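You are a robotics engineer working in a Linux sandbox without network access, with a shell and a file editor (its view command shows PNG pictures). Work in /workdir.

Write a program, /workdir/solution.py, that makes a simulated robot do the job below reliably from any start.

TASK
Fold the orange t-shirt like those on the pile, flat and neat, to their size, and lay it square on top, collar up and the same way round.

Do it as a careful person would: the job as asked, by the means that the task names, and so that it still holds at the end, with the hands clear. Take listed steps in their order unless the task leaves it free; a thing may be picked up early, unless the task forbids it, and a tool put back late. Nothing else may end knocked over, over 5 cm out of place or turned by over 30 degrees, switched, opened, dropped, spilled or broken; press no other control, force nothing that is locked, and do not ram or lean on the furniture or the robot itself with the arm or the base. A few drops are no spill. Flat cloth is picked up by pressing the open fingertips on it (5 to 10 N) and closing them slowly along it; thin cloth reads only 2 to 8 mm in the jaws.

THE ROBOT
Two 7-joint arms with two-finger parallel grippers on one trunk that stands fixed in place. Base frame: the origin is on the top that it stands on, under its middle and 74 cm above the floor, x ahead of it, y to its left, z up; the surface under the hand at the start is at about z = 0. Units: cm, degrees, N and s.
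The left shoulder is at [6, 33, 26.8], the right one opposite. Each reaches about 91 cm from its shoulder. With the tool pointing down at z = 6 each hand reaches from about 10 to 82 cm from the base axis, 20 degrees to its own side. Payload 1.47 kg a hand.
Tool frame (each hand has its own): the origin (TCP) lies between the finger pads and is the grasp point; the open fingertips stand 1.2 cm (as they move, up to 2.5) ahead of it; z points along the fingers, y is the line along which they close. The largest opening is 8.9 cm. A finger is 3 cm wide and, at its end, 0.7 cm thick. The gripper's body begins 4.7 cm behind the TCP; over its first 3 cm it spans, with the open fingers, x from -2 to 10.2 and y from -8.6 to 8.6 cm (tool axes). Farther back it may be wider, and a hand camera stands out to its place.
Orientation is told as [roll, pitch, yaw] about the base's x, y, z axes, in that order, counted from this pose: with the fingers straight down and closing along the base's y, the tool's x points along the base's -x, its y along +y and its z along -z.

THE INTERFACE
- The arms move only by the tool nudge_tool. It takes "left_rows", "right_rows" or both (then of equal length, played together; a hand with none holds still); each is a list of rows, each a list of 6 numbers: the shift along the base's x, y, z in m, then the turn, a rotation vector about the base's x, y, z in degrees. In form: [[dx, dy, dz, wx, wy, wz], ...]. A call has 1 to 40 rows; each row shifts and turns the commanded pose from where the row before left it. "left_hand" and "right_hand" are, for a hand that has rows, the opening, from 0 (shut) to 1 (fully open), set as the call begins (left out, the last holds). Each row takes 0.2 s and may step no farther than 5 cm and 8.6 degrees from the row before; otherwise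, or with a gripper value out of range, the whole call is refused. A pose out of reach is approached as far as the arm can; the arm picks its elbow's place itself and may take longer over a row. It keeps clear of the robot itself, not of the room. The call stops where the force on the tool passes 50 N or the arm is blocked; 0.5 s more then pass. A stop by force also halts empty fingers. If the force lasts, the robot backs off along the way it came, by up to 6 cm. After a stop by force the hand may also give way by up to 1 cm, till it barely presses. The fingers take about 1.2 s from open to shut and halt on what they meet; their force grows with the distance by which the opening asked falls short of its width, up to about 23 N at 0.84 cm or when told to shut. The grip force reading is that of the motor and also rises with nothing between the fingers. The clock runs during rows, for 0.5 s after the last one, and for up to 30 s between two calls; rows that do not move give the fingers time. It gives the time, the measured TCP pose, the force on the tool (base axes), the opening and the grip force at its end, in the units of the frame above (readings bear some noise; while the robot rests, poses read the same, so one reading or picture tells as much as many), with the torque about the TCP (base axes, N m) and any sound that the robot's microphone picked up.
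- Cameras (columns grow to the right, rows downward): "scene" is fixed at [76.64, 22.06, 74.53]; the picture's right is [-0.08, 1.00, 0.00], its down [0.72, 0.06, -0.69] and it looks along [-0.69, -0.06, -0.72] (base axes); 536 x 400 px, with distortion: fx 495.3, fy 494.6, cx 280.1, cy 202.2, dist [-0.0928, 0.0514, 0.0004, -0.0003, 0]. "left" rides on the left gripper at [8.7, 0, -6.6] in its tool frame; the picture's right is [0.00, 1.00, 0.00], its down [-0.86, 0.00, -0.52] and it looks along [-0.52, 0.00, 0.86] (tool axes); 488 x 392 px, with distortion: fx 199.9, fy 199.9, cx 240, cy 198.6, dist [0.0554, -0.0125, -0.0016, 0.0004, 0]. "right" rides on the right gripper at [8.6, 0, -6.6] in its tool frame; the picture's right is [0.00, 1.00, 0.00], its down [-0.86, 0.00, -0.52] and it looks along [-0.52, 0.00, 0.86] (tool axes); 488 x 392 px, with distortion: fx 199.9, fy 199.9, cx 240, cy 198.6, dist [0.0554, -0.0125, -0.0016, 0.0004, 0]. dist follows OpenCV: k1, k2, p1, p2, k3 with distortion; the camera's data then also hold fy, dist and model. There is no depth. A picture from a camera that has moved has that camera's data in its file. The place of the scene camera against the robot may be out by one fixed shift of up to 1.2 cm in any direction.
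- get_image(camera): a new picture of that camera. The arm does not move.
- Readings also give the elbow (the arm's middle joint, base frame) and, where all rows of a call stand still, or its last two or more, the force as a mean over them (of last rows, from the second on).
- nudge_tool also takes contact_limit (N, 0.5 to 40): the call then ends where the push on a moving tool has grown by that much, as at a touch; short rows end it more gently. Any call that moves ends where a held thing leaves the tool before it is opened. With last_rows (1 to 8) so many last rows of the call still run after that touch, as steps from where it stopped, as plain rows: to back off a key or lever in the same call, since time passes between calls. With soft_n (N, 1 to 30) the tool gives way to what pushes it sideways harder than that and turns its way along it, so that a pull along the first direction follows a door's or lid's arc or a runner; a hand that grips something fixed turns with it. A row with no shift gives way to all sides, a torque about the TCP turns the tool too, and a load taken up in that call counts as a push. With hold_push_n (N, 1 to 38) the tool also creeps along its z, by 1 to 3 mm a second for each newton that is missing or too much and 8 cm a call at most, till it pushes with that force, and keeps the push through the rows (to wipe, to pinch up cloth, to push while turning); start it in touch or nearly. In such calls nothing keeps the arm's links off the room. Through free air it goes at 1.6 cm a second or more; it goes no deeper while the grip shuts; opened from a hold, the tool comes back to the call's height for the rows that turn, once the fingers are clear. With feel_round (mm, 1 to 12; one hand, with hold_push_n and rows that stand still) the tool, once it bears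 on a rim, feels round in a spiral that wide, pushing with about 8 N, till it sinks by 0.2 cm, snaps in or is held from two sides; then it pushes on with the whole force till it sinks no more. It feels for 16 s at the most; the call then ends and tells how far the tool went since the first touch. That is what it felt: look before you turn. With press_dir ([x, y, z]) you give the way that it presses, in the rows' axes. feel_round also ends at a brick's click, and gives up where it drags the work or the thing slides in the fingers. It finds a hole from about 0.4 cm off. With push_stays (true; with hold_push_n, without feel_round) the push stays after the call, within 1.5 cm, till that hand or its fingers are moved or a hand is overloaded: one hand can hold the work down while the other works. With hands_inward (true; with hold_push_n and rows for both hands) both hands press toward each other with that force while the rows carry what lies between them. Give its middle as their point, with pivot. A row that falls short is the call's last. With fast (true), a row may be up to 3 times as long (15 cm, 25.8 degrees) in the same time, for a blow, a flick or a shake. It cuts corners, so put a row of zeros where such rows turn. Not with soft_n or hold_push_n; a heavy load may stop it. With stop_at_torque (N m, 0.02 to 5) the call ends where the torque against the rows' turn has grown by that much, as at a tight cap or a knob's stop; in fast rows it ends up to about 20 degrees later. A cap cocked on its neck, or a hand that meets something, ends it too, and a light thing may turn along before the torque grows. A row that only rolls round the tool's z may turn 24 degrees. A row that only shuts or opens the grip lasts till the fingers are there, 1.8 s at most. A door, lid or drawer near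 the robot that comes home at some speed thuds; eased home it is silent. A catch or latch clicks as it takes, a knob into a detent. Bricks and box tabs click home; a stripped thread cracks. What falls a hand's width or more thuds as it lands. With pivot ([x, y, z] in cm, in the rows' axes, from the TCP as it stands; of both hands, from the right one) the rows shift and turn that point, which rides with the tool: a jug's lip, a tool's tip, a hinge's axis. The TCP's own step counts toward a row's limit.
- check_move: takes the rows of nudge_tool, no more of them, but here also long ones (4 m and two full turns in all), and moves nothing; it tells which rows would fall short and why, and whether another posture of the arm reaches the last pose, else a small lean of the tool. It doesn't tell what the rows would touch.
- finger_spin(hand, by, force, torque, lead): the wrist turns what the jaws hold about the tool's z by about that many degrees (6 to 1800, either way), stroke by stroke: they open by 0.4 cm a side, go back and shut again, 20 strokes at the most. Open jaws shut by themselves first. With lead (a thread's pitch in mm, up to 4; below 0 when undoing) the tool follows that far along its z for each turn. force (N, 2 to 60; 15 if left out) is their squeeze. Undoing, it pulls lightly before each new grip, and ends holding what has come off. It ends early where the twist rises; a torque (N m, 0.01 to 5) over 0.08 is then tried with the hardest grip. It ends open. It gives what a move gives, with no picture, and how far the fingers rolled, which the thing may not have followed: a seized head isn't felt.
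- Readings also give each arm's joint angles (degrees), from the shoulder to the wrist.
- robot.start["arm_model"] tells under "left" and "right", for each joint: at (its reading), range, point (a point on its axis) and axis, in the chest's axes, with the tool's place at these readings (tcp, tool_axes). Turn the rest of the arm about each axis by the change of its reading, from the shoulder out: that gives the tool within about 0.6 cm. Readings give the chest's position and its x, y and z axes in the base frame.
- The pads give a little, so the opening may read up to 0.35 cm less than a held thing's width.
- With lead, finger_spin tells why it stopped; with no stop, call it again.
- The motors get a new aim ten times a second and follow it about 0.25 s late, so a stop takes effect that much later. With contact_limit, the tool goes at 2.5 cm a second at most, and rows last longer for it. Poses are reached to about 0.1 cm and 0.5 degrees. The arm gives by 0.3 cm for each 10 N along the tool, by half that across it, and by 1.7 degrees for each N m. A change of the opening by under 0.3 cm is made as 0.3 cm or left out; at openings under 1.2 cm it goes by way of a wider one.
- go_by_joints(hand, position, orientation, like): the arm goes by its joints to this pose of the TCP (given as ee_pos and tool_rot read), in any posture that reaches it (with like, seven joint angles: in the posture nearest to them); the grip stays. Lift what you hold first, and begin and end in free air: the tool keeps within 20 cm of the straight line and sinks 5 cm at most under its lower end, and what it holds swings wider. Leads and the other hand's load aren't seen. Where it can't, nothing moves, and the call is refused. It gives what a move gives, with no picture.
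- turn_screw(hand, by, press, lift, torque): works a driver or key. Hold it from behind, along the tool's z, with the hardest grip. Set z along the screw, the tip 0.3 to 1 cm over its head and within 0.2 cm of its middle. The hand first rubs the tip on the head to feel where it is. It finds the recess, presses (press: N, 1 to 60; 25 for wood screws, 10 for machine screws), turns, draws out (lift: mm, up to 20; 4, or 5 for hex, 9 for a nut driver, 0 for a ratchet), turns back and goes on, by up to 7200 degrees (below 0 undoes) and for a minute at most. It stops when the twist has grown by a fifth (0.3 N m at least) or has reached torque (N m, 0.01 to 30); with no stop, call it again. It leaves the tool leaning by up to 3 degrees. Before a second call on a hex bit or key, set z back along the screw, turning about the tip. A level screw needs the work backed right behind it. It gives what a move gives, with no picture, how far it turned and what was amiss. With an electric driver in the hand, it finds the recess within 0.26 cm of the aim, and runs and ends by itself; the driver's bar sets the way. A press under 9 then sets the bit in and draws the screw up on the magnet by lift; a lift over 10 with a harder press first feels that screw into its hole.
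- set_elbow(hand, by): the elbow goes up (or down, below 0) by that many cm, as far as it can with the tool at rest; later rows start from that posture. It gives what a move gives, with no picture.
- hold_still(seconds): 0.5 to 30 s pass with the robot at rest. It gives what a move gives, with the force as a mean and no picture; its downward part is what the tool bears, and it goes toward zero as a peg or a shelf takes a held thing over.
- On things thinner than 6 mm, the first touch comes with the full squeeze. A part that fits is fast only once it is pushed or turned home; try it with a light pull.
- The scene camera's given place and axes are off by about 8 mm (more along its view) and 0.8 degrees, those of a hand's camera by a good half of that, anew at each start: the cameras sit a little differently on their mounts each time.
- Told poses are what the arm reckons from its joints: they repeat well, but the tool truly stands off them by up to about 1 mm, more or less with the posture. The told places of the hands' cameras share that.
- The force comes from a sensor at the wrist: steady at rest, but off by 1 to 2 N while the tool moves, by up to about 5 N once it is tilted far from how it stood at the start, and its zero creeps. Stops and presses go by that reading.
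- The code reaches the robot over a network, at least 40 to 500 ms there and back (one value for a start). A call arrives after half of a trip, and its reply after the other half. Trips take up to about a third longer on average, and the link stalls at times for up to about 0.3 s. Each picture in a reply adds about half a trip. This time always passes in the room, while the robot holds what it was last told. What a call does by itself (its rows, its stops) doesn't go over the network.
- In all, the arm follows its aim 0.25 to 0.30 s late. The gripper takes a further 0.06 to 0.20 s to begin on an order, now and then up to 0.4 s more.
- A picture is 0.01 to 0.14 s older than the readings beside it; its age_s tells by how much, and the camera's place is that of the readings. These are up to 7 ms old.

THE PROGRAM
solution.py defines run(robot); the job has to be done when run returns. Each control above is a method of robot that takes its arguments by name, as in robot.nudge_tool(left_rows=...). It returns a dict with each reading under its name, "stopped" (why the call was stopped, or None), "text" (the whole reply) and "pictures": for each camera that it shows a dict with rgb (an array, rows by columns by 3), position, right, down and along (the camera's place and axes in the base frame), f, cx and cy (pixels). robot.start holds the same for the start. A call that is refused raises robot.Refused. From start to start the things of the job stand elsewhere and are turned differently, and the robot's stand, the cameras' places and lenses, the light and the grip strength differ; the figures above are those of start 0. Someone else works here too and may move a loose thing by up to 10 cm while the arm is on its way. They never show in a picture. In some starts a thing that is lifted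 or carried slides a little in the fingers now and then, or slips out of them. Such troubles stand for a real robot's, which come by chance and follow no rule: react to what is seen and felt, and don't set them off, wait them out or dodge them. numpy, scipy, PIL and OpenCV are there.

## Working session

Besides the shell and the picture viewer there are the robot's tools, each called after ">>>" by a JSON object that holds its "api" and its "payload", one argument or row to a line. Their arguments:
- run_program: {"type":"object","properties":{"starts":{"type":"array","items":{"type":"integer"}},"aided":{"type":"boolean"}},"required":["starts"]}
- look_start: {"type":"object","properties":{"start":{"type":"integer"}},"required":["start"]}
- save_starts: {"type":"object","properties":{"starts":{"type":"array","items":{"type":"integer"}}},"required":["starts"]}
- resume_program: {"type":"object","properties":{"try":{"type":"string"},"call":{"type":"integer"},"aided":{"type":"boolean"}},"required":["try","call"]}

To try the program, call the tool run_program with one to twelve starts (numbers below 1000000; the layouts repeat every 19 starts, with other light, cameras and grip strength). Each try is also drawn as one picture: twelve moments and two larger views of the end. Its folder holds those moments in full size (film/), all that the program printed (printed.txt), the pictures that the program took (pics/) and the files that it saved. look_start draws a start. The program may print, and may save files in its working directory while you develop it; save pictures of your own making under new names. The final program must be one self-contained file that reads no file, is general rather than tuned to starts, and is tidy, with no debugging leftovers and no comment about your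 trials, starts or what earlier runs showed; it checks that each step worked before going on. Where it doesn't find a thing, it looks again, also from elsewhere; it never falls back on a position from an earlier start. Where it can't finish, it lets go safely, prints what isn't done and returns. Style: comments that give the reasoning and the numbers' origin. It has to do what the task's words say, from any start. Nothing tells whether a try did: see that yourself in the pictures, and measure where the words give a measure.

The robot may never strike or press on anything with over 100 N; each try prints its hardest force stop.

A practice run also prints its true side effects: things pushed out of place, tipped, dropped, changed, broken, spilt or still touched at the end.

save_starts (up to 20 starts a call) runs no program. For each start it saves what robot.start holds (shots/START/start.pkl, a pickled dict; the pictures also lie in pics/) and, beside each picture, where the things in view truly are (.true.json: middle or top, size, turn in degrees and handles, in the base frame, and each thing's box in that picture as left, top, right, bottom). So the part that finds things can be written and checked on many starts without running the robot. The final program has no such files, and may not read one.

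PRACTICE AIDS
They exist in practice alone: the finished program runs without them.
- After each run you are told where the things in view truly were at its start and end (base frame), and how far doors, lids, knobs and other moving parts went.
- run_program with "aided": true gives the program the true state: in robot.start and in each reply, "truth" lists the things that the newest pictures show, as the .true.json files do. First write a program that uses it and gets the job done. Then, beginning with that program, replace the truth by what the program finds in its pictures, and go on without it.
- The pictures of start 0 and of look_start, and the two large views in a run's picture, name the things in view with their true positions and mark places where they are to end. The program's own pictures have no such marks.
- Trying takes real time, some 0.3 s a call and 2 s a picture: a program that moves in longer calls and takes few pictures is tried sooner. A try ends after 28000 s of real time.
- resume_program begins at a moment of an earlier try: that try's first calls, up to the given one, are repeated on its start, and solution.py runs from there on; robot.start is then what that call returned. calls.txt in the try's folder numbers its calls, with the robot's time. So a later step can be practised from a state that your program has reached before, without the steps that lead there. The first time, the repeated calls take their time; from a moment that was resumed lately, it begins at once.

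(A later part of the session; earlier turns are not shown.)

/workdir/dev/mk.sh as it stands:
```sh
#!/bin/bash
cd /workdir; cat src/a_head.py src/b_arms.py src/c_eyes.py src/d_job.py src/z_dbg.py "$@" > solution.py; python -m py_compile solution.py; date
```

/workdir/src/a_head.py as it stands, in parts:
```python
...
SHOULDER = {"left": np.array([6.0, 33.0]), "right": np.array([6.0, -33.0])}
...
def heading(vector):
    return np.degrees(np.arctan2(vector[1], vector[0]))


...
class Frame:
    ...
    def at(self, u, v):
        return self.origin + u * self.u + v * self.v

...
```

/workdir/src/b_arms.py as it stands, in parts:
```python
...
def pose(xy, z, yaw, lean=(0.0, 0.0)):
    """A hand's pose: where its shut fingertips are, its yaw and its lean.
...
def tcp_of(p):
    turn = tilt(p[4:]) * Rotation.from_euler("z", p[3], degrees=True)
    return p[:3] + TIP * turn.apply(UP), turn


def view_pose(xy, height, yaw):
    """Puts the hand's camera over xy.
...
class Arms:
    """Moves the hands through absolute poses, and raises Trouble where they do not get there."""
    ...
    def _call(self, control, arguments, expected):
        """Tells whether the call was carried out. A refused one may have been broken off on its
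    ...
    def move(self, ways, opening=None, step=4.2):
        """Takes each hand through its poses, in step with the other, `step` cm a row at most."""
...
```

View /workdir/tmp/b.png

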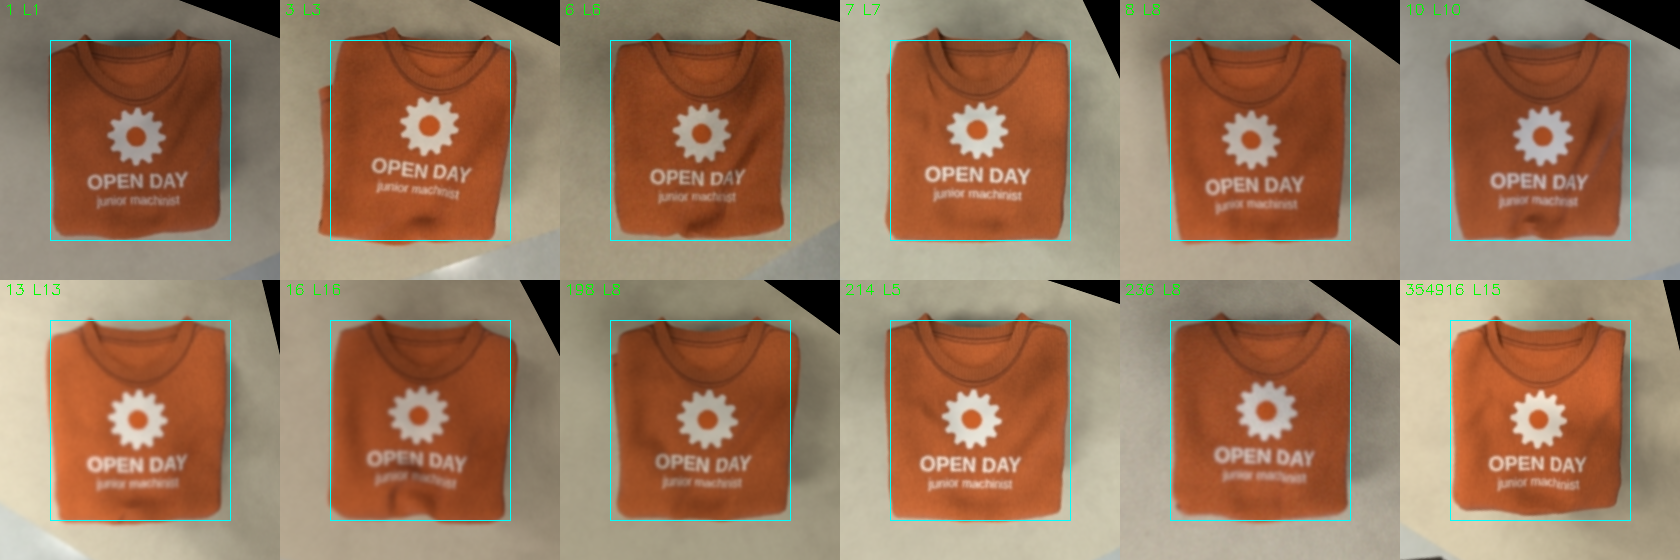

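```bash
cd /workdir; cat > dev/gbj.py <<'E'
import sys,re,ast
for f in sys.argv[1:]:
    print(f); last=None; flag=False
    for l in open(f):
        if l.startswith('['): flag="'hand': 'left'" in l; head=l.split(' real')[0]
        m=re.match(r'\s+(l) (\[.*?\]).* q (\[.*\])',l)
        if m:
            if flag: print('  ',head,m.group(2),last,'->',m.group(3))
            last=m.group(3)
E
python dev/gbj.py runs/056_start{1,3,354916,10}/log.txt
```

```text
runs/056_start1/log.txt
   [3] t=5.3 [52.0, 43.9, 20.0, -89.8, 0.2, -0.2] [-60, 1, 47, 116, 0, 62, 77] -> [-60, 1, 47, 116, 0, 62, 77]
   [19] t=31.9 [59.4, 38.9, 27.0, -89.9, -0.4, 15.0] [-29, 13, 34, 92, -23, 78, 99] -> [14, 11, -15, 93, -12, 76, 92]
   [22] t=34.8 [52.7, 40.5, 22.9, -89.8, 0.0, 15.0] [14, -1, -15, 115, -16, 66, 95] -> [14, -1, -15, 115, -16, 66, 95]
   [25] t=37.6 [66.7, 40.6, 22.9, -89.9, 0.1, 14.9] [10, 27, -15, 77, -8, 74, 89] -> [13, 28, -19, 78, -6, 74, 87]
   [28] t=42.7 [52.1, 44.0, 20.0, -90.0, -0.1, -0.0] [8, 1, -21, 116, 0, 62, 76] -> [8, 1, -21, 116, 0, 62, 76]
   [45] t=77.4 [52.0, 44.2, 20.0, -192.1, -0.2, 0.0] [17, 1, -30, 115, 0, 63, -26] -> [17, 1, -30, 116, 0, 63, -26]
   [48] t=81.2 [52.0, 44.1, 20.1, -192.1, -0.2, 0.1] [17, 1, -30, 116, 0, 63, -26] -> [17, 1, -30, 116, 0, 63, -26]
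   [65] t=111.0 [51.9, 44.1, 20.0, -225.2, 0.2, -0.2] [12, 0, -26, 116, 0, 62, -59] -> [12, 0, -26, 116, 0, 62, -59]
   [68] t=114.6 [51.9, 44.1, 20.0, -225.2, 0.2, -0.2] [12, 0, -26, 116, 0, 62, -59] -> [12, 0, -26, 116, 0, 62, -59]
   [86] t=146.8 [52.0, 44.0, 20.0, -126.7, -0.3, -0.0] [16, 1, -30, 115, 0, 63, 39] -> [16, 1, -30, 116, 0, 63, 39]
   [89] t=151.4 [51.9, 44.0, 20.0, -126.7, -0.3, -0.0] [16, 1, -30, 116, 0, 63, 39] -> [16, 1, -30, 116, 0, 63, 39]
   [109] t=188.9 [51.9, 44.1, 20.0, -126.2, -0.2, 0.3] [6, 1, -19, 116, 0, 62, 40] -> [6, 1, -19, 116, 0, 62, 40]
   [114] t=195.8 [66.9, 39.8, 26.9, -89.9, -0.2, 14.9] [13, 29, -19, 69, -5, 81, 87] -> [13, 29, -19, 69, -5, 81, 87]
   [117] t=199.3 [53.0, 40.7, 23.0, -89.9, -0.0, 15.0] [18, 0, -20, 114, -16, 66, 95] -> [18, 0, -20, 114, -16, 66, 95]
   [120] t=202.0 [66.9, 40.7, 22.9, -89.9, -0.0, 14.9] [12, 28, -19, 76, -5, 74, 87] -> [12, 28, -19, 77, -6, 74, 87]
   [146] t=247.4 [66.9, 39.7, 26.9, -90.0, -0.0, 15.3] [16, 29, -24, 70, -3, 81, 86] -> [13, 28, -19, 70, -6, 81, 87]
   [149] t=250.9 [52.4, 40.8, 23.0, -89.9, 0.1, 14.9] [18, -2, -20, 115, -17, 66, 95] -> [-4, -1, 2, 115, -16, 66, 94]
runs/056_start3/log.txt
   [3] t=5.5 [52.0, 44.0, 20.0, -90.2, -0.2, 0.0] [-56, 1, 43, 116, -1, 63, 77] -> [-32, 1, 19, 116, 0, 63, 76]
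   [19] t=34.2 [64.6, 38.2, 26.9, -89.8, -0.1, 14.8] [-10, 23, 16, 77, -21, 82, 98] -> [15, 23, -18, 78, -7, 79, 90]
   [22] t=37.4 [54.1, 36.0, 23.0, -89.8, -0.3, 15.4] [21, 2, -17, 111, -15, 68, 100] -> [21, 2, -17, 111, -15, 68, 100]
   [25] t=40.6 [68.1, 36.0, 23.1, -90.0, 0.1, 15.0] [14, 31, -16, 71, -6, 77, 91] -> [16, 32, -19, 71, -4, 77, 90]
   [28] t=46.2 [52.0, 44.0, 20.0, -90.2, -0.2, 0.2] [9, 1, -23, 116, 0, 62, 76] -> [9, 1, -23, 116, 0, 62, 76]
   [45] t=84.9 [52.0, 44.1, 20.1, -196.5, 0.2, 0.2] [21, 1, -34, 116, 0, 62, -30] -> [21, 0, -34, 116, 0, 62, -30]
   [48] t=89.0 [52.0, 44.1, 20.1, -196.5, 0.2, 0.2] [21, 0, -34, 116, 0, 62, -30] -> [21, 1, -34, 116, 0, 62, -30]
   [65] t=121.3 [52.0, 43.9, 20.0, -225.1, -0.1, -0.2] [19, 1, -33, 116, 1, 62, -59] -> [19, 1, -33, 116, 0, 62, -59]
   [68] t=125.6 [52.0, 43.9, 20.0, -225.1, -0.1, -0.2] [19, 1, -33, 116, 0, 62, -59] -> [19, 1, -33, 116, 0, 62, -59]
   [86] t=159.6 [52.0, 43.9, 20.0, -131.6, -0.3, -0.0] [31, 1, -45, 116, 1, 63, 33] -> [6, 1, -20, 116, 0, 63, 34]
   [89] t=164.4 [52.0, 43.9, 20.0, -131.6, -0.3, -0.0] [6, 1, -20, 116, 0, 63, 34] -> [6, 1, -20, 116, 0, 63, 34]
   [142] t=266.6 [68.0, 35.0, 26.9, -89.9, -0.1, 14.9] [34, 40, -53, 63, 17, 86, 79] -> [16, 32, -19, 64, -4, 84, 90]
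   [145] t=270.0 [53.6, 35.8, 22.9, -90.3, 0.2, 15.0] [24, 0, -20, 113, -16, 68, 100] -> [24, 0, -20, 112, -15, 68, 99]
   [148] t=273.3 [67.5, 35.7, 22.9, -90.3, 0.2, 15.0] [17, 30, -20, 74, -5, 76, 91] -> [17, 30, -20, 74, -5, 76, 91]
   [161] t=303.9 [68.1, 35.0, 26.9, -89.8, -0.2, 15.0] [16, 33, -19, 63, -4, 85, 90] -> [16, 33, -19, 63, -4, 85, 90]
   [164] t=307.2 [53.6, 35.8, 22.9, -89.8, 0.0, 15.0] [24, 1, -20, 112, -15, 68, 100] -> [24, 1, -20, 112, -15, 68, 100]
   [167] t=310.2 [67.6, 35.8, 23.0, -89.9, 0.1, 15.0] [17, 31, -19, 73, -5, 77, 91] -> [17, 30, -19, 73, -5, 77, 91]
runs/056_start354916/log.txt
   [3] t=5.8 [52.1, 44.1, 20.0, -89.8, -0.1, -0.0] [-66, 1, 53, 116, -1, 62, 77] -> [-45, 1, 32, 116, 0, 62, 77]
   [19] t=36.0 [60.4, 34.1, 26.9, -89.7, -0.4, 15.4] [-19, 16, 30, 88, -23, 81, 104] -> [24, 14, -21, 89, -10, 77, 96]
   [22] t=40.0 [48.4, 36.3, 23.0, -89.9, 0.3, 15.2] [25, -9, -20, 123, -19, 68, 103] -> [-7, -9, 10, 123, -14, 66, 99]
   [151] t=295.0 [62.2, 35.4, 26.9, -90.1, -0.3, 14.9] [54, 32, -68, 84, 15, 79, 77] -> [21, 18, -20, 85, -8, 78, 93]
   [154] t=299.7 [48.2, 36.1, 23.0, -89.9, -0.0, 14.9] [24, -10, -18, 123, -19, 68, 103] -> [-4, -9, 7, 123, -14, 67, 99]
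   [169] t=334.5 [62.4, 35.5, 26.9, -90.0, 0.1, 15.1] [23, 18, -23, 85, -7, 78, 92] -> [20, 18, -20, 85, -9, 78, 93]
   [172] t=338.4 [47.9, 36.1, 22.9, -90.0, 0.3, 15.1] [23, -10, -18, 124, -19, 68, 103] -> [-6, -10, 10, 124, -14, 66, 99]
runs/056_start10/log.txt
   [3] t=4.9 [52.0, 43.9, 20.0, -90.2, -0.1, 0.0] [-53, 1, 40, 116, -1, 62, 77] -> [-29, 1, 16, 116, 0, 63, 76]
   [132] t=224.6 [63.8, 36.7, 27.0, -89.2, -0.6, 15.0] [41, 29, -53, 80, 8, 79, 81] -> [16, 21, -17, 79, -8, 80, 92]
   [135] t=229.3 [49.6, 37.5, 22.9, -90.2, 0.3, 15.2] [19, -7, -16, 121, -18, 67, 100] -> [-12, -7, 13, 121, -14, 66, 97]
```

```bash
cd /workdir; cat > tmp/r.py <<'E'
def run(robot):
    a=Arms(robot)
    def show(t): print(t,a.reply['time_s'],np.round(a.at['left'],1),[int(q) for q in a.reply['left_joint angles']],a.reply['left_elbow'])
    def up(by):
        a._call(robot.set_elbow,dict(hand='left',by=by),dict(a.at)); show('up%d'%by); print('   ',a.reply['text'].split('\n')[0][:200], [l for l in a.reply['text'].split('\n') if 'elbow' in l and ':' not in l[:14]])
    show('start')
    a.move({'left':[pose((62,44),20,-90)]},8.9); show('far')
    up(10); up(10)
    a.move({'left':[pose((52,44),20,-90)]},8.9); show('near')
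    a.move({'left':[view_pose(np.array([60,45]),38,-90)]},8.9); show('view')
    a.move({'left':[pose((64,44),24,-313)]},8.9); show('turned')
    a.move({'left':[view_pose(np.array([60,45]),38,-90)]},8.9); show('view')
    up(10)
    a.move({'left':[view_pose(np.array([48,45]),34,-90)]},8.9); show('view2')
    up(10)
    a.move({'left':[pose((62,44),20,-90)]},8.9); show('far')
    up(-3); up(10)
E
dev/mk.sh tmp/r.py
```

```text
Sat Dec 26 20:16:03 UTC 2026
```

>>> {"api": "run_program", "payload": {
  "starts": [354916,1,8],
  "aided": true
}}

```text
start 354916: the program ran to its end; ended at 32 s after 13 calls; force stops 0; side effects: none; picture: runs/057_start354916/film.png
truly, at the start (base frame, cm): orange t-shirt middle [29.2, 11.5, 0.2], its own corners (two of the hem, then the upper outer ends) [[54.5, 9.1, 0.2], [34.5, -13.4, 0.3], [6.4, 1.0, 0.3], [36.9, 35.4, 0.3]], the middle of its top edge [15.7, 23.4, 0.2], 100% lying open; folded orange t-shirt middle [62.2, 41.4, 5.1], turned 77.0 degrees; folded orange t-shirt middle [62.1, 41.8, 3.0], turned 78.0 degrees; folded orange t-shirt middle [62.5, 41.0, 1.0], turned 75.0 degrees; hard hat middle [43.1, 84.1, 7.0], turned 125.0 degrees
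truly, at the end (base frame, cm): orange t-shirt middle [29.2, 11.5, 0.2], its own corners (two of the hem, then the upper outer ends) [[54.5, 9.1, 0.2], [34.5, -13.4, 0.3], [6.4, 1.0, 0.3], [36.9, 35.4, 0.3]], the middle of its top edge [15.7, 23.4, 0.2], 100% lying open; folded orange t-shirt middle [62.2, 41.4, 5.1], turned 77.0 degrees; folded orange t-shirt middle [62.1, 41.8, 3.0], turned 78.0 degrees; folded orange t-shirt middle [62.5, 41.0, 1.0], turned 75.0 degrees
start 0.0 [45.3 47.6 28.2 -0.   0.1 -0.1] [-80, -20, 51, 115, 16, 77, 145] [8.91, 25.3, 55.4]
far 3.1 [ 62.   44.1  20.  -90.1  -0.2  -0.3] [-57, 32, 59, 90, -28, 74, 96] [19.6, 45.61, 50.11]
up10 4.8 [ 62.   44.1  20.  -90.   -0.2  -0.3] [-24, 20, 15, 91, -5, 68, 82] [20.19, 37.8, 52.49]
    time_s: 4.8 []
up10 5.9 [ 62.   44.1  20.  -89.9  -0.2  -0.2] [-24, 20, 15, 91, -5, 68, 82] [20.21, 37.89, 52.5]
    time_s: 5.9 []
near 8.1 [ 52.   43.9  20.  -90.    0.2   0. ] [-27, 0, 14, 116, 0, 62, 76] [11.49, 34.44, 55.99]
view 9.7 [ 60.   38.9  27.  -90.1  -0.3  15.2] [-16, 13, 19, 91, -20, 78, 97] [17.61, 34.51, 54.21]
turned 16.1 [ 6.390e+01  4.400e+01  2.400e+01 -3.132e+02  1.000e-01  1.000e-01] [-44, 29, 46, 80, -21, 79, -131] [21.21, 42.59, 50.51]
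view 22.6 [ 60.   39.   27.  -89.9   0.4  15.2] [-12, 12, 15, 92, -18, 76, 96] [17.3, 34.08, 54.3]
up10 23.7 [ 60.   39.   27.  -89.9   0.4  15.1] [-12, 12, 15, 92, -18, 76, 96] [17.3, 34.08, 54.3]
    time_s: 23.7 []
view2 25.3 [ 48.   39.   22.9 -89.9  -0.   15.1] [-19, -10, 18, 124, -13, 65, 94] [6.13, 31.3, 56.49]
up10 26.3 [ 48.   39.   22.9 -89.9  -0.1  15.1] [-19, -10, 18, 124, -13, 65, 94] [6.18, 31.29, 56.5]
    time_s: 26.3 []
far 28.7 [ 61.9  43.9  20.2 -90.   -0.1  -0.3] [-22, 20, 13, 91, -4, 68, 82] [20.2, 37.61, 52.59]
up-3 30.5 [ 61.9  44.   20.1 -89.9   0.   -0.1] [-59, 34, 64, 90, -31, 75, 98] [19.3, 46.48, 49.73]
    time_s: 30.5 []
up10 32.0 [ 61.8  44.   20.1 -90.   -0.1  -0.1] [-38, 22, 32, 91, -12, 69, 87] [19.7, 40.19, 52.19]
    time_s: 32.0 []

start 1: the program ran to its end; ended at 31 s after 13 calls; force stops 0; side effects: none; picture: runs/057_start1/film.png
truly, at the start (base frame, cm): orange t-shirt middle [30.2, 14.2, 0.2], its own corners (two of the hem, then the upper outer ends) [[55.7, 13.8, 0.2], [37.4, -10.2, 0.3], [8.2, 2.1, 0.3], [36.2, 38.7, 0.3]], the middle of its top edge [15.9, 25.2, 0.2], 100% lying open; folded orange t-shirt middle [66.7, 46.0, 5.1], turned 20.0 degrees; folded orange t-shirt middle [67.0, 46.4, 3.0], turned 21.0 degrees; folded orange t-shirt middle [66.7, 45.6, 1.0], turned 18.0 degrees; hard hat middle [46.6, 87.7, 7.0], turned 125.0 degrees
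truly, at the end (base frame, cm): orange t-shirt middle [30.2, 14.2, 0.2], its own corners (two of the hem, then the upper outer ends) [[55.7, 13.8, 0.2], [37.4, -10.2, 0.3], [8.2, 2.1, 0.3], [36.2, 38.7, 0.3]], the middle of its top edge [15.9, 25.2, 0.2], 100% lying open; folded orange t-shirt middle [66.7, 46.0, 5.1], turned 20.0 degrees; folded orange t-shirt middle [67.0, 46.4, 3.0], turned 21.0 degrees; folded orange t-shirt middle [66.7, 45.6, 1.0], turned 18.0 degrees
start 0.0 [44.  46.6 22.4  0.   0.  -0.1] [-72, -20, 47, 127, 16, 68, 146] [7.49, 25.3, 55.52]
far 3.0 [ 62.   44.   20.  -90.   -0.2  -0.1] [-54, 30, 55, 90, -25, 73, 95] [19.58, 44.52, 50.7]
up10 4.3 [ 61.9  44.   20.  -89.8  -0.1  -0.1] [-38, 22, 32, 91, -12, 69, 87] [19.81, 40.22, 52.1]
    time_s: 4.3 []
up10 5.3 [ 61.9  44.   20.  -89.8  -0.1  -0.1] [-38, 22, 32, 91, -12, 69, 87] [19.81, 40.22, 52.1]
    time_s: 5.3 []
near 7.4 [ 52.2  43.9  20.  -90.1   0.    0.1] [-45, 1, 32, 116, 0, 62, 77] [11.58, 34.7, 56.01]
view 9.4 [ 59.8  39.   27.  -90.    0.3  15.1] [-31, 14, 36, 92, -24, 78, 100] [17.28, 36.22, 54.2]
turned 15.7 [ 6.400e+01  4.400e+01  2.390e+01 -3.133e+02  1.000e-01 -3.000e-01] [-55, 39, 66, 78, -35, 84, -123] [21.5, 46.81, 48.09]
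view 22.2 [ 60.1  39.   27.  -89.7  -0.1  14.8] [-28, 14, 34, 91, -23, 78, 99] [17.6, 35.98, 54.0]
up10 23.1 [ 60.1  39.   27.  -89.8  -0.1  14.8] [-28, 14, 34, 91, -23, 78, 99] [17.6, 35.98, 54.0]
    time_s: 23.1 []
view2 25.4 [ 48.1  39.   23.  -90.2   0.2  14.9] [-32, -11, 30, 124, -9, 65, 91] [6.1, 29.9, 56.41]
up10 26.4 [ 48.1  39.   23.  -90.2   0.2  14.9] [-32, -11, 30, 124, -9, 65, 91] [6.1, 29.9, 56.41]
    time_s: 26.4 []
far 28.0 [ 62.   44.   19.9 -89.8  -0.    0.1] [-36, 22, 30, 91, -12, 69, 87] [19.91, 39.91, 52.21]
up-3 29.4 [ 62.   43.9  20.  -89.8   0.1   0.1] [-60, 35, 65, 90, -33, 75, 100] [19.51, 46.89, 49.4]
    time_s: 29.4 []
up10 30.8 [ 62.   43.9  19.9 -89.8  -0.    0.1] [-42, 24, 39, 91, -16, 69, 89] [19.71, 41.21, 51.89]
    time_s: 30.8 []

start 8: the program ran to its end; ended at 28 s after 13 calls; force stops 0; side effects: none; picture: runs/057_start8/film.png
truly, at the start (base frame, cm): orange t-shirt middle [34.3, 15.1, 0.2], its own corners (two of the hem, then the upper outer ends) [[59.2, 10.4, 0.2], [37.2, -10.1, 0.3], [10.5, 6.8, 0.3], [44.2, 38.2, 0.3]], the middle of its top edge [22.0, 28.3, 0.2], 100% lying open; folded orange t-shirt middle [65.7, 46.2, 5.1], turned 35.0 degrees; folded orange t-shirt middle [65.6, 46.7, 3.0], turned 37.0 degrees; folded orange t-shirt middle [65.5, 45.9, 1.0], turned 34.0 degrees
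truly, at the end (base frame, cm): orange t-shirt middle [34.3, 15.1, 0.2], its own corners (two of the hem, then the upper outer ends) [[59.2, 10.4, 0.2], [37.2, -10.1, 0.3], [10.5, 6.8, 0.3], [44.2, 38.2, 0.3]], the middle of its top edge [22.0, 28.3, 0.2], 100% lying open; folded orange t-shirt middle [65.7, 46.2, 5.1], turned 35.0 degrees; folded orange t-shirt middle [65.6, 46.7, 3.0], turned 37.0 degrees; folded orange t-shirt middle [65.5, 45.9, 1.0], turned 34.0 degrees
start 0.0 [32.1 42.6 21.5  0.   0.   0.1] [-56, -46, 28, 148, 21, 75, 139] [-1.8, 16.7, 50.4]
far 3.2 [ 62.1  44.   20.  -89.8   0.   -0.2] [-44, 24, 41, 91, -17, 70, 90] [19.71, 41.71, 51.71]
up10 4.3 [ 62.   44.   20.  -89.9   0.   -0.2] [-34, 21, 28, 91, -10, 69, 86] [19.92, 39.59, 52.32]
    time_s: 4.3 []
up10 5.3 [ 62.   44.   20.  -89.9   0.   -0.2] [-34, 21, 28, 91, -10, 69, 86] [19.92, 39.59, 52.32]
    time_s: 5.3 []
near 6.7 [ 51.9  44.   20.  -89.9  -0.1   0.2] [-40, 0, 27, 116, 0, 62, 77] [11.39, 34.49, 56.01]
view 8.1 [ 60.1  39.   27.  -90.2   0.1  15. ] [-27, 14, 32, 91, -23, 78, 99] [17.58, 35.78, 54.08]
turned 14.4 [ 6.40e+01  4.39e+01  2.40e+01 -3.13e+02  3.00e-01  2.00e-01] [-53, 36, 62, 79, -32, 82, -124] [21.41, 45.72, 48.9]
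view 20.6 [ 60.1  38.9  26.8 -89.7   0.   15.1] [-24, 14, 29, 91, -22, 78, 99] [17.51, 35.5, 54.11]
up10 21.5 [ 60.1  38.9  26.8 -89.9   0.1  15.1] [-24, 14, 29, 91, -22, 78, 99] [17.61, 35.51, 54.1]
    time_s: 21.5 []
view2 23.0 [ 48.   39.   22.9 -89.9   0.2  15.1] [-31, -11, 29, 125, -10, 65, 92] [5.99, 29.97, 56.41]
up10 23.9 [ 48.   39.   22.9 -89.9  -0.   15.1] [-31, -11, 29, 124, -10, 65, 92] [6.1, 29.99, 56.37]
    time_s: 23.9 []
far 25.3 [ 62.   44.   20.  -90.    0.1   0. ] [-32, 21, 25, 92, -9, 68, 85] [19.89, 39.19, 52.4]
up-3 26.7 [ 62.   44.1  20.1 -89.9   0.4   0.1] [-60, 35, 65, 90, -33, 75, 99] [19.39, 47.01, 49.4]
    time_s: 26.7 []
up10 28.0 [ 62.   44.   20.  -90.    0.1   0.1] [-44, 24, 40, 91, -16, 70, 89] [19.59, 41.41, 51.89]
    time_s: 28.0 []
```

```bash
cd /workdir; cat > tmp/r.py <<'E'
def run(robot):
    a=Arms(robot)
    def show(t): print(t,a.reply['time_s'],np.round(a.at['left']).astype(int),[int(q) for q in a.reply['left_joint angles']],a.reply['left_elbow'])
    def up(by):
        a._call(robot.set_elbow,dict(hand='left',by=by),dict(a.at)); show('up%d'%by)
    def cen():
        p = a.at["left"]
        arm, (place, turn) = heading(p[:2] - SHOULDER["left"]), tcp_of(p)
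        arguments = dict(hand="left", position=place.tolist(), orientation=turn.as_euler("xyz", degrees=True).tolist(), like=[-arm, 20, 0, 91, 0, 69, p[3] - arm + 180])
        a._call(robot.go_by_joints, arguments, dict(a.at)); show('   cen')
    show('start')
    a.move({'left':[pose((62,44),20,-90)]},8.9); show('far'); cen()
    up(-1); cen()
    up(-8); cen()
    a.move({'left':[pose((62,44),20,-225)]},8.9); show('far'); cen()
    up(-3); cen()
    a.move({'left':[pose((62,44),20,-135)]},8.9); show('far'); cen()
    up(-3); cen()
    a.move({'left':[pose((58,44),20,-190)]},8.9); up(-3); cen()
E
dev/mk.sh tmp/r.py
```

```text
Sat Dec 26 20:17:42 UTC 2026
```

>>> {"api": "run_program", "payload": {
  "starts": [354916,1,8,13,7],
  "aided": true
}}

```text
start 354916: the program ran to its end; ended at 40 s after 17 calls; force stops 0; side effects: none; picture: runs/058_start354916/film.png
truly, at the start (base frame, cm): orange t-shirt middle [29.2, 11.5, 0.2], its own corners (two of the hem, then the upper outer ends) [[54.5, 9.1, 0.2], [34.5, -13.4, 0.3], [6.4, 1.0, 0.3], [36.9, 35.4, 0.3]], the middle of its top edge [15.7, 23.4, 0.2], 100% lying open; folded orange t-shirt middle [62.2, 41.4, 5.1], turned 77.0 degrees; folded orange t-shirt middle [62.1, 41.8, 3.0], turned 78.0 degrees; folded orange t-shirt middle [62.5, 41.0, 1.0], turned 75.0 degrees; hard hat middle [43.1, 84.1, 7.0], turned 125.0 degrees
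truly, at the end (base frame, cm): orange t-shirt middle [29.2, 11.5, 0.2], its own corners (two of the hem, then the upper outer ends) [[54.5, 9.1, 0.2], [34.5, -13.4, 0.3], [6.4, 1.0, 0.3], [36.9, 35.4, 0.3]], the middle of its top edge [15.7, 23.4, 0.2], 100% lying open; folded orange t-shirt middle [62.2, 41.4, 5.1], turned 77.0 degrees; folded orange t-shirt middle [62.1, 41.8, 3.0], turned 78.0 degrees; folded orange t-shirt middle [62.5, 41.0, 1.0], turned 75.0 degrees
start 0.0 [45 48 28  0  0  0] [-80, -20, 51, 115, 16, 77, 145] [8.91, 25.3, 55.4]
far 3.1 [ 62  44  20 -90   0   0] [-57, 32, 59, 90, -28, 74, 96] [19.6, 45.61, 50.11]
   cen 5.3 [ 62  44  20 -90   0   0] [-10, 19, 0, 91, 0, 68, 78] [20.6, 35.81, 52.59]
up-1 6.8 [ 62  44  20 -90   0   0] [16, 23, -33, 91, 13, 69, 69] [21.7, 31.39, 52.01]
   cen 8.5 [ 62  44  20 -90   0   0] [-10, 20, 0, 91, 0, 68, 78] [20.69, 35.84, 52.49]
up-8 10.8 [ 62  44  20 -90   0   0] [-65, 51, 83, 88, -51, 86, 108] [20.31, 52.1, 44.59]
   cen 13.5 [ 62  44  20 -90   0   0] [-10, 19, 0, 91, 0, 68, 78] [20.6, 35.79, 52.6]
far 17.7 [  62   44   20 -225    0    0] [-23, 20, 15, 91, -5, 68, -52] [20.29, 37.8, 52.51]
   cen 19.0 [  62   44   20 -225    0    0] [-11, 19, 0, 91, 0, 68, -56] [20.57, 35.9, 52.59]
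up-3 20.9 [  62   44   20 -225    0    0] [-58, 33, 61, 90, -30, 74, -37] [19.61, 45.99, 49.9]
   cen 23.9 [  62   44   20 -225    0    0] [-11, 19, 0, 92, 0, 68, -56] [20.48, 35.89, 52.6]
far 27.8 [  62   44   20 -135    0    0] [-2, 19, -10, 91, 4, 68, 31] [20.8, 34.51, 52.59]
   cen 29.0 [  62   44   20 -135    0    0] [-8, 19, -3, 91, 1, 68, 33] [20.61, 35.41, 52.6]
up-3 31.0 [  62   44   20 -135    0    0] [-57, 32, 59, 90, -28, 73, 52] [19.39, 45.5, 50.2]
   cen 33.2 [  62   44   20 -135    0    0] [-11, 19, 0, 92, 0, 68, 34] [20.5, 35.8, 52.72]
up-3 37.4 [  58   44   20 -190    0    0] [-71, 29, 72, 101, -29, 71, -1] [15.59, 46.2, 51.69]
   cen 39.8 [  58   44   20 -190    0    0] [-13, 11, 1, 102, 0, 65, -21] [16.8, 35.41, 54.39]

start 1: the program ran to its end; ended at 37 s after 17 calls; force stops 0; side effects: none; picture: runs/058_start1/film.png
truly, at the start (base frame, cm): orange t-shirt middle [30.2, 14.2, 0.2], its own corners (two of the hem, then the upper outer ends) [[55.7, 13.8, 0.2], [37.4, -10.2, 0.3], [8.2, 2.1, 0.3], [36.2, 38.7, 0.3]], the middle of its top edge [15.9, 25.2, 0.2], 100% lying open; folded orange t-shirt middle [66.7, 46.0, 5.1], turned 20.0 degrees; folded orange t-shirt middle [67.0, 46.4, 3.0], turned 21.0 degrees; folded orange t-shirt middle [66.7, 45.6, 1.0], turned 18.0 degrees; hard hat middle [46.6, 87.7, 7.0], turned 125.0 degrees
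truly, at the end (base frame, cm): orange t-shirt middle [30.2, 14.2, 0.2], its own corners (two of the hem, then the upper outer ends) [[55.7, 13.8, 0.2], [37.4, -10.2, 0.3], [8.2, 2.1, 0.3], [36.2, 38.7, 0.3]], the middle of its top edge [15.9, 25.2, 0.2], 100% lying open; folded orange t-shirt middle [66.7, 46.0, 5.1], turned 20.0 degrees; folded orange t-shirt middle [67.0, 46.4, 3.0], turned 21.0 degrees; folded orange t-shirt middle [66.7, 45.6, 1.0], turned 18.0 degrees
start 0.0 [44 47 22  0  0  0] [-72, -20, 47, 127, 16, 68, 146] [7.49, 25.3, 55.52]
far 3.0 [ 62  44  20 -90   0   0] [-54, 29, 55, 90, -25, 72, 95] [19.58, 44.42, 50.7]
   cen 5.0 [ 62  44  20 -90   0   0] [-10, 19, 0, 91, 0, 68, 78] [20.7, 35.8, 52.61]
up-1 6.4 [ 62  44  20 -90   0   0] [16, 23, -34, 91, 13, 69, 70] [21.69, 31.31, 52.0]
   cen 7.9 [ 62  44  20 -90   0   0] [-10, 19, -1, 91, 0, 68, 78] [20.68, 35.7, 52.61]
up-8 10.1 [ 62  44  20 -90   0   0] [-65, 50, 83, 88, -50, 86, 108] [20.3, 51.9, 44.8]
   cen 12.8 [ 62  44  20 -90   0   0] [-10, 19, -1, 91, 0, 68, 79] [20.61, 35.71, 52.59]
far 16.9 [  62   44   20 -225    0    0] [-23, 19, 14, 92, -5, 68, -52] [20.01, 37.59, 52.61]
   cen 18.1 [  62   44   20 -225    0    0] [-11, 19, 0, 92, 0, 67, -56] [20.4, 35.89, 52.7]
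up-3 20.1 [  62   44   20 -225    0    0] [-58, 32, 61, 91, -29, 73, -37] [19.29, 45.69, 50.21]
   cen 22.2 [  62   44   20 -225    0    0] [-12, 19, 1, 92, 0, 67, -55] [20.2, 36.0, 52.79]
far 25.3 [  62   44   20 -135    0    0] [-3, 20, -9, 91, 3, 68, 31] [20.8, 34.69, 52.6]
   cen 26.3 [  62   44   20 -135    0    0] [-10, 19, 0, 91, 0, 68, 33] [20.6, 35.81, 52.61]
up-3 28.1 [  62   44   20 -135    0    0] [-57, 33, 61, 90, -29, 74, 52] [19.49, 45.92, 50.01]
   cen 30.2 [  62   44   20 -135    0    0] [-10, 19, 0, 91, 0, 68, 33] [20.62, 35.89, 52.6]
up-3 34.3 [  58   44   20 -190    0    0] [-71, 28, 72, 101, -28, 71, -2] [15.51, 46.21, 51.7]
   cen 36.6 [  58   44   20 -190    0    0] [-13, 11, 1, 102, 0, 65, -21] [16.89, 35.4, 54.4]

start 8: the program ran to its end; ended at 35 s after 17 calls; force stops 0; side effects: none; picture: runs/058_start8/film.png
truly, at the start (base frame, cm): orange t-shirt middle [34.3, 15.1, 0.2], its own corners (two of the hem, then the upper outer ends) [[59.2, 10.4, 0.2], [37.2, -10.1, 0.3], [10.5, 6.8, 0.3], [44.2, 38.2, 0.3]], the middle of its top edge [22.0, 28.3, 0.2], 100% lying open; folded orange t-shirt middle [65.7, 46.2, 5.1], turned 35.0 degrees; folded orange t-shirt middle [65.6, 46.7, 3.0], turned 37.0 degrees; folded orange t-shirt middle [65.5, 45.9, 1.0], turned 34.0 degrees
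truly, at the end (base frame, cm): orange t-shirt middle [34.3, 15.1, 0.2], its own corners (two of the hem, then the upper outer ends) [[59.2, 10.4, 0.2], [37.2, -10.1, 0.3], [10.5, 6.8, 0.3], [44.2, 38.2, 0.3]], the middle of its top edge [22.0, 28.3, 0.2], 100% lying open; folded orange t-shirt middle [65.7, 46.2, 5.1], turned 35.0 degrees; folded orange t-shirt middle [65.6, 46.7, 3.0], turned 37.0 degrees; folded orange t-shirt middle [65.5, 45.9, 1.0], turned 34.0 degrees
start 0.0 [32 43 22  0  0  0] [-56, -46, 28, 148, 21, 75, 139] [-1.8, 16.7, 50.4]
far 3.2 [ 62  44  20 -90   0   0] [-44, 24, 41, 91, -17, 70, 90] [19.71, 41.71, 51.71]
   cen 4.9 [ 62  44  20 -90   0   0] [-10, 19, 0, 91, 0, 68, 78] [20.58, 35.82, 52.61]
up-1 6.2 [ 62  44  20 -90   0   0] [16, 23, -33, 91, 13, 69, 70] [21.69, 31.38, 52.1]
   cen 7.7 [ 62  44  20 -90   0  -1] [-10, 19, 0, 91, 0, 68, 78] [20.62, 35.91, 52.6]
up-8 9.8 [ 62  44  20 -90   0   0] [-65, 51, 83, 88, -50, 85, 108] [20.29, 52.0, 44.7]
   cen 12.6 [ 62  44  20 -90   0  -1] [-10, 19, 0, 91, 0, 68, 78] [20.6, 35.82, 52.59]
far 16.6 [  62   44   20 -225    0    0] [-23, 20, 15, 91, -5, 68, -52] [20.21, 37.7, 52.5]
   cen 17.7 [  62   44   20 -225    0    0] [-11, 19, 0, 91, 0, 68, -56] [20.61, 35.9, 52.6]
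up-3 19.5 [  62   44   20 -225    0    0] [-57, 32, 60, 90, -29, 74, -37] [19.5, 45.69, 50.11]
   cen 21.5 [  62   44   20 -225    0    0] [-11, 19, 0, 91, 0, 68, -56] [20.6, 35.9, 52.61]
far 24.5 [  62   44   20 -135    0    0] [-2, 19, -10, 92, 3, 68, 31] [20.81, 34.5, 52.59]
   cen 25.5 [  62   44   20 -135    0    0] [-10, 19, 0, 92, 0, 68, 33] [20.49, 35.68, 52.6]
up-3 27.3 [  62   44   20 -135    0    0] [-57, 32, 61, 91, -29, 73, 52] [19.4, 45.8, 50.11]
   cen 29.3 [  62   44   20 -135    0    0] [-10, 19, 0, 92, 0, 68, 34] [20.52, 35.79, 52.62]
up-3 33.1 [  58   44   20 -190    0    0] [-71, 28, 72, 101, -29, 71, -1] [15.6, 46.21, 51.7]
   cen 35.4 [  58   44   20 -190    0    0] [-13, 11, 1, 103, 0, 65, -21] [16.81, 35.4, 54.41]

start 13: the program ran to its end; ended at 35 s after 17 calls; force stops 0; side effects: none; picture: runs/058_start13/film.png
truly, at the start (base frame, cm): orange t-shirt middle [28.4, 13.5, 0.2], its own corners (two of the hem, then the upper outer ends) [[53.6, 10.2, 0.2], [32.7, -11.5, 0.3], [5.2, 4.0, 0.3], [37.2, 37.1, 0.3]], the middle of its top edge [15.5, 26.1, 0.2], 100% lying open; folded orange t-shirt middle [59.8, 35.0, 5.1], turned 77.0 degrees; folded orange t-shirt middle [59.7, 35.5, 3.0], turned 78.0 degrees; folded orange t-shirt middle [60.1, 34.7, 1.0], turned 75.0 degrees; hard hat middle [43.1, 84.1, 7.0], turned 125.0 degrees
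truly, at the end (base frame, cm): orange t-shirt middle [28.4, 13.5, 0.2], its own corners (two of the hem, then the upper outer ends) [[53.6, 10.2, 0.2], [32.7, -11.5, 0.3], [5.2, 4.0, 0.3], [37.2, 37.1, 0.3]], the middle of its top edge [15.5, 26.1, 0.2], 100% lying open; folded orange t-shirt middle [59.8, 35.0, 5.1], turned 77.0 degrees; folded orange t-shirt middle [59.7, 35.5, 3.0], turned 78.0 degrees; folded orange t-shirt middle [60.1, 34.7, 1.0], turned 75.0 degrees
start 0.0 [40 48 28  0  0  0] [-62, -24, 31, 124, 12, 77, 144] [4.6, 24.61, 55.31]
far 3.0 [ 62  44  20 -90   0   0] [-45, 25, 43, 91, -18, 70, 90] [19.79, 42.01, 51.61]
   cen 4.7 [ 62  44  20 -90  -1   0] [-10, 20, -1, 91, 0, 69, 78] [20.68, 35.7, 52.51]
up-1 6.1 [ 62  44  20 -90   0   0] [16, 23, -34, 91, 13, 70, 70] [21.79, 31.31, 52.01]
   cen 7.6 [ 62  44  20 -90   0   0] [-10, 20, -1, 91, 0, 69, 78] [20.7, 35.71, 52.49]
up-8 9.7 [ 62  44  20 -90   0   0] [43, 50, -82, 88, 49, 85, 49] [26.19, 21.08, 45.1]
   cen 12.1 [ 62  44  20 -90   0   0] [-10, 19, 0, 91, 0, 69, 78] [20.7, 35.72, 52.61]
far 16.1 [  62   44   20 -225    0    0] [-23, 20, 14, 92, -5, 68, -52] [20.21, 37.69, 52.59]
   cen 17.3 [  62   44   20 -225    0    0] [-11, 19, 0, 92, 0, 68, -55] [20.52, 35.91, 52.59]
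up-3 19.0 [  62   44   20 -225    0    0] [-57, 32, 61, 90, -29, 74, -37] [19.39, 45.81, 50.09]
   cen 21.1 [  62   44   20 -225    0    0] [-11, 19, 0, 92, 0, 68, -56] [20.41, 35.8, 52.7]
far 24.1 [  62   44   20 -135    0    0] [-2, 19, -11, 92, 4, 68, 31] [20.71, 34.51, 52.6]
   cen 25.2 [  62   44   20 -135    0    0] [-10, 19, 0, 92, 0, 68, 33] [20.41, 35.8, 52.71]
up-3 26.9 [  62   44   20 -135    0    0] [-57, 32, 60, 91, -28, 73, 51] [19.41, 45.61, 50.19]
   cen 29.0 [  62   44   20 -135    0    0] [-11, 19, 0, 92, 0, 68, 33] [20.4, 35.78, 52.71]
up-3 33.0 [  58   44   20 -190    0    0] [-72, 28, 72, 101, -29, 70, -2] [15.5, 46.2, 51.7]
   cen 35.2 [  58   44   20 -190    0    0] [-13, 11, 1, 103, 0, 64, -21] [16.8, 35.39, 54.4]

start 7: the program ran to its end; ended at 40 s after 17 calls; force stops 0; side effects: none; picture: runs/058_start7/film.png
truly, at the start (base frame, cm): orange t-shirt middle [31.2, 16.9, 0.2], its own corners (two of the hem, then the upper outer ends) [[56.6, 17.8, 0.2], [39.6, -7.1, 0.3], [9.9, 3.6, 0.3], [35.9, 41.6, 0.3]], the middle of its top edge [16.3, 27.1, 0.2], 100% lying open; folded orange t-shirt middle [63.0, 44.6, 5.1], turned 65.0 degrees; folded orange t-shirt middle [62.4, 44.7, 3.0], turned 66.0 degrees; folded orange t-shirt middle [62.7, 44.0, 1.0], turned 64.0 degrees
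truly, at the end (base frame, cm): orange t-shirt middle [31.2, 16.9, 0.2], its own corners (two of the hem, then the upper outer ends) [[56.6, 17.8, 0.2], [39.6, -7.1, 0.3], [9.9, 3.6, 0.3], [35.9, 41.6, 0.3]], the middle of its top edge [16.3, 27.1, 0.2], 100% lying open; folded orange t-shirt middle [63.0, 44.6, 5.1], turned 65.0 degrees; folded orange t-shirt middle [62.4, 44.7, 3.0], turned 66.0 degrees; folded orange t-shirt middle [62.7, 44.0, 1.0], turned 64.0 degrees
start 0.0 [37 52 32  0  0  0] [-44, -21, 10, 119, 3, 82, 144] [2.39, 28.1, 55.9]
far 3.2 [ 62  44  20 -90   0   0] [-28, 21, 20, 91, -7, 69, 83] [20.21, 38.49, 52.4]
   cen 4.8 [ 62  44  20 -90   0   0] [-10, 20, 0, 91, 0, 68, 78] [20.72, 35.8, 52.49]
up-1 6.5 [ 62  44  20 -90   0   0] [15, 23, -32, 91, 13, 69, 70] [21.7, 31.49, 52.09]
   cen 8.2 [ 62  44  20 -90   0   0] [-10, 19, 0, 91, 0, 68, 78] [20.7, 35.79, 52.61]
up-8 10.7 [ 62  44  20 -90   0  -1] [-65, 51, 83, 88, -50, 85, 109] [20.29, 52.1, 44.59]
   cen 13.8 [ 62  44  20 -90   0  -1] [-10, 19, 0, 91, 1, 68, 78] [20.59, 35.8, 52.6]
far 18.1 [  62   44   20 -225    0    0] [-23, 20, 14, 92, -5, 68, -52] [20.1, 37.71, 52.6]
   cen 19.5 [  62   44   20 -225    0    0] [-11, 19, 0, 92, 0, 68, -56] [20.38, 35.9, 52.71]
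up-3 21.6 [  62   44   20 -225    0    0] [-58, 32, 61, 91, -29, 73, -37] [19.39, 45.78, 50.11]
   cen 23.9 [  62   44   20 -225    0    0] [-11, 19, 0, 92, 0, 67, -56] [20.39, 35.8, 52.69]
far 27.2 [  62   44   20 -135    0    0] [-2, 19, -10, 92, 3, 68, 31] [20.81, 34.5, 52.62]
   cen 28.5 [  62   44   20 -135    0    0] [-8, 19, -2, 92, 1, 68, 33] [20.59, 35.5, 52.61]
up-3 30.6 [  62   44   20 -135    0    0] [-58, 32, 61, 91, -29, 73, 53] [19.4, 45.79, 50.11]
   cen 32.9 [  62   44   20 -135    0    0] [-10, 19, 0, 92, 0, 67, 34] [20.52, 35.8, 52.59]
up-3 37.5 [  58   44   20 -190    0    0] [-71, 28, 72, 101, -28, 71, -1] [15.6, 46.21, 51.73]
   cen 40.0 [  58   44   20 -190    0    0] [-12, 11, 0, 103, 0, 64, -22] [16.82, 35.4, 54.49]
```

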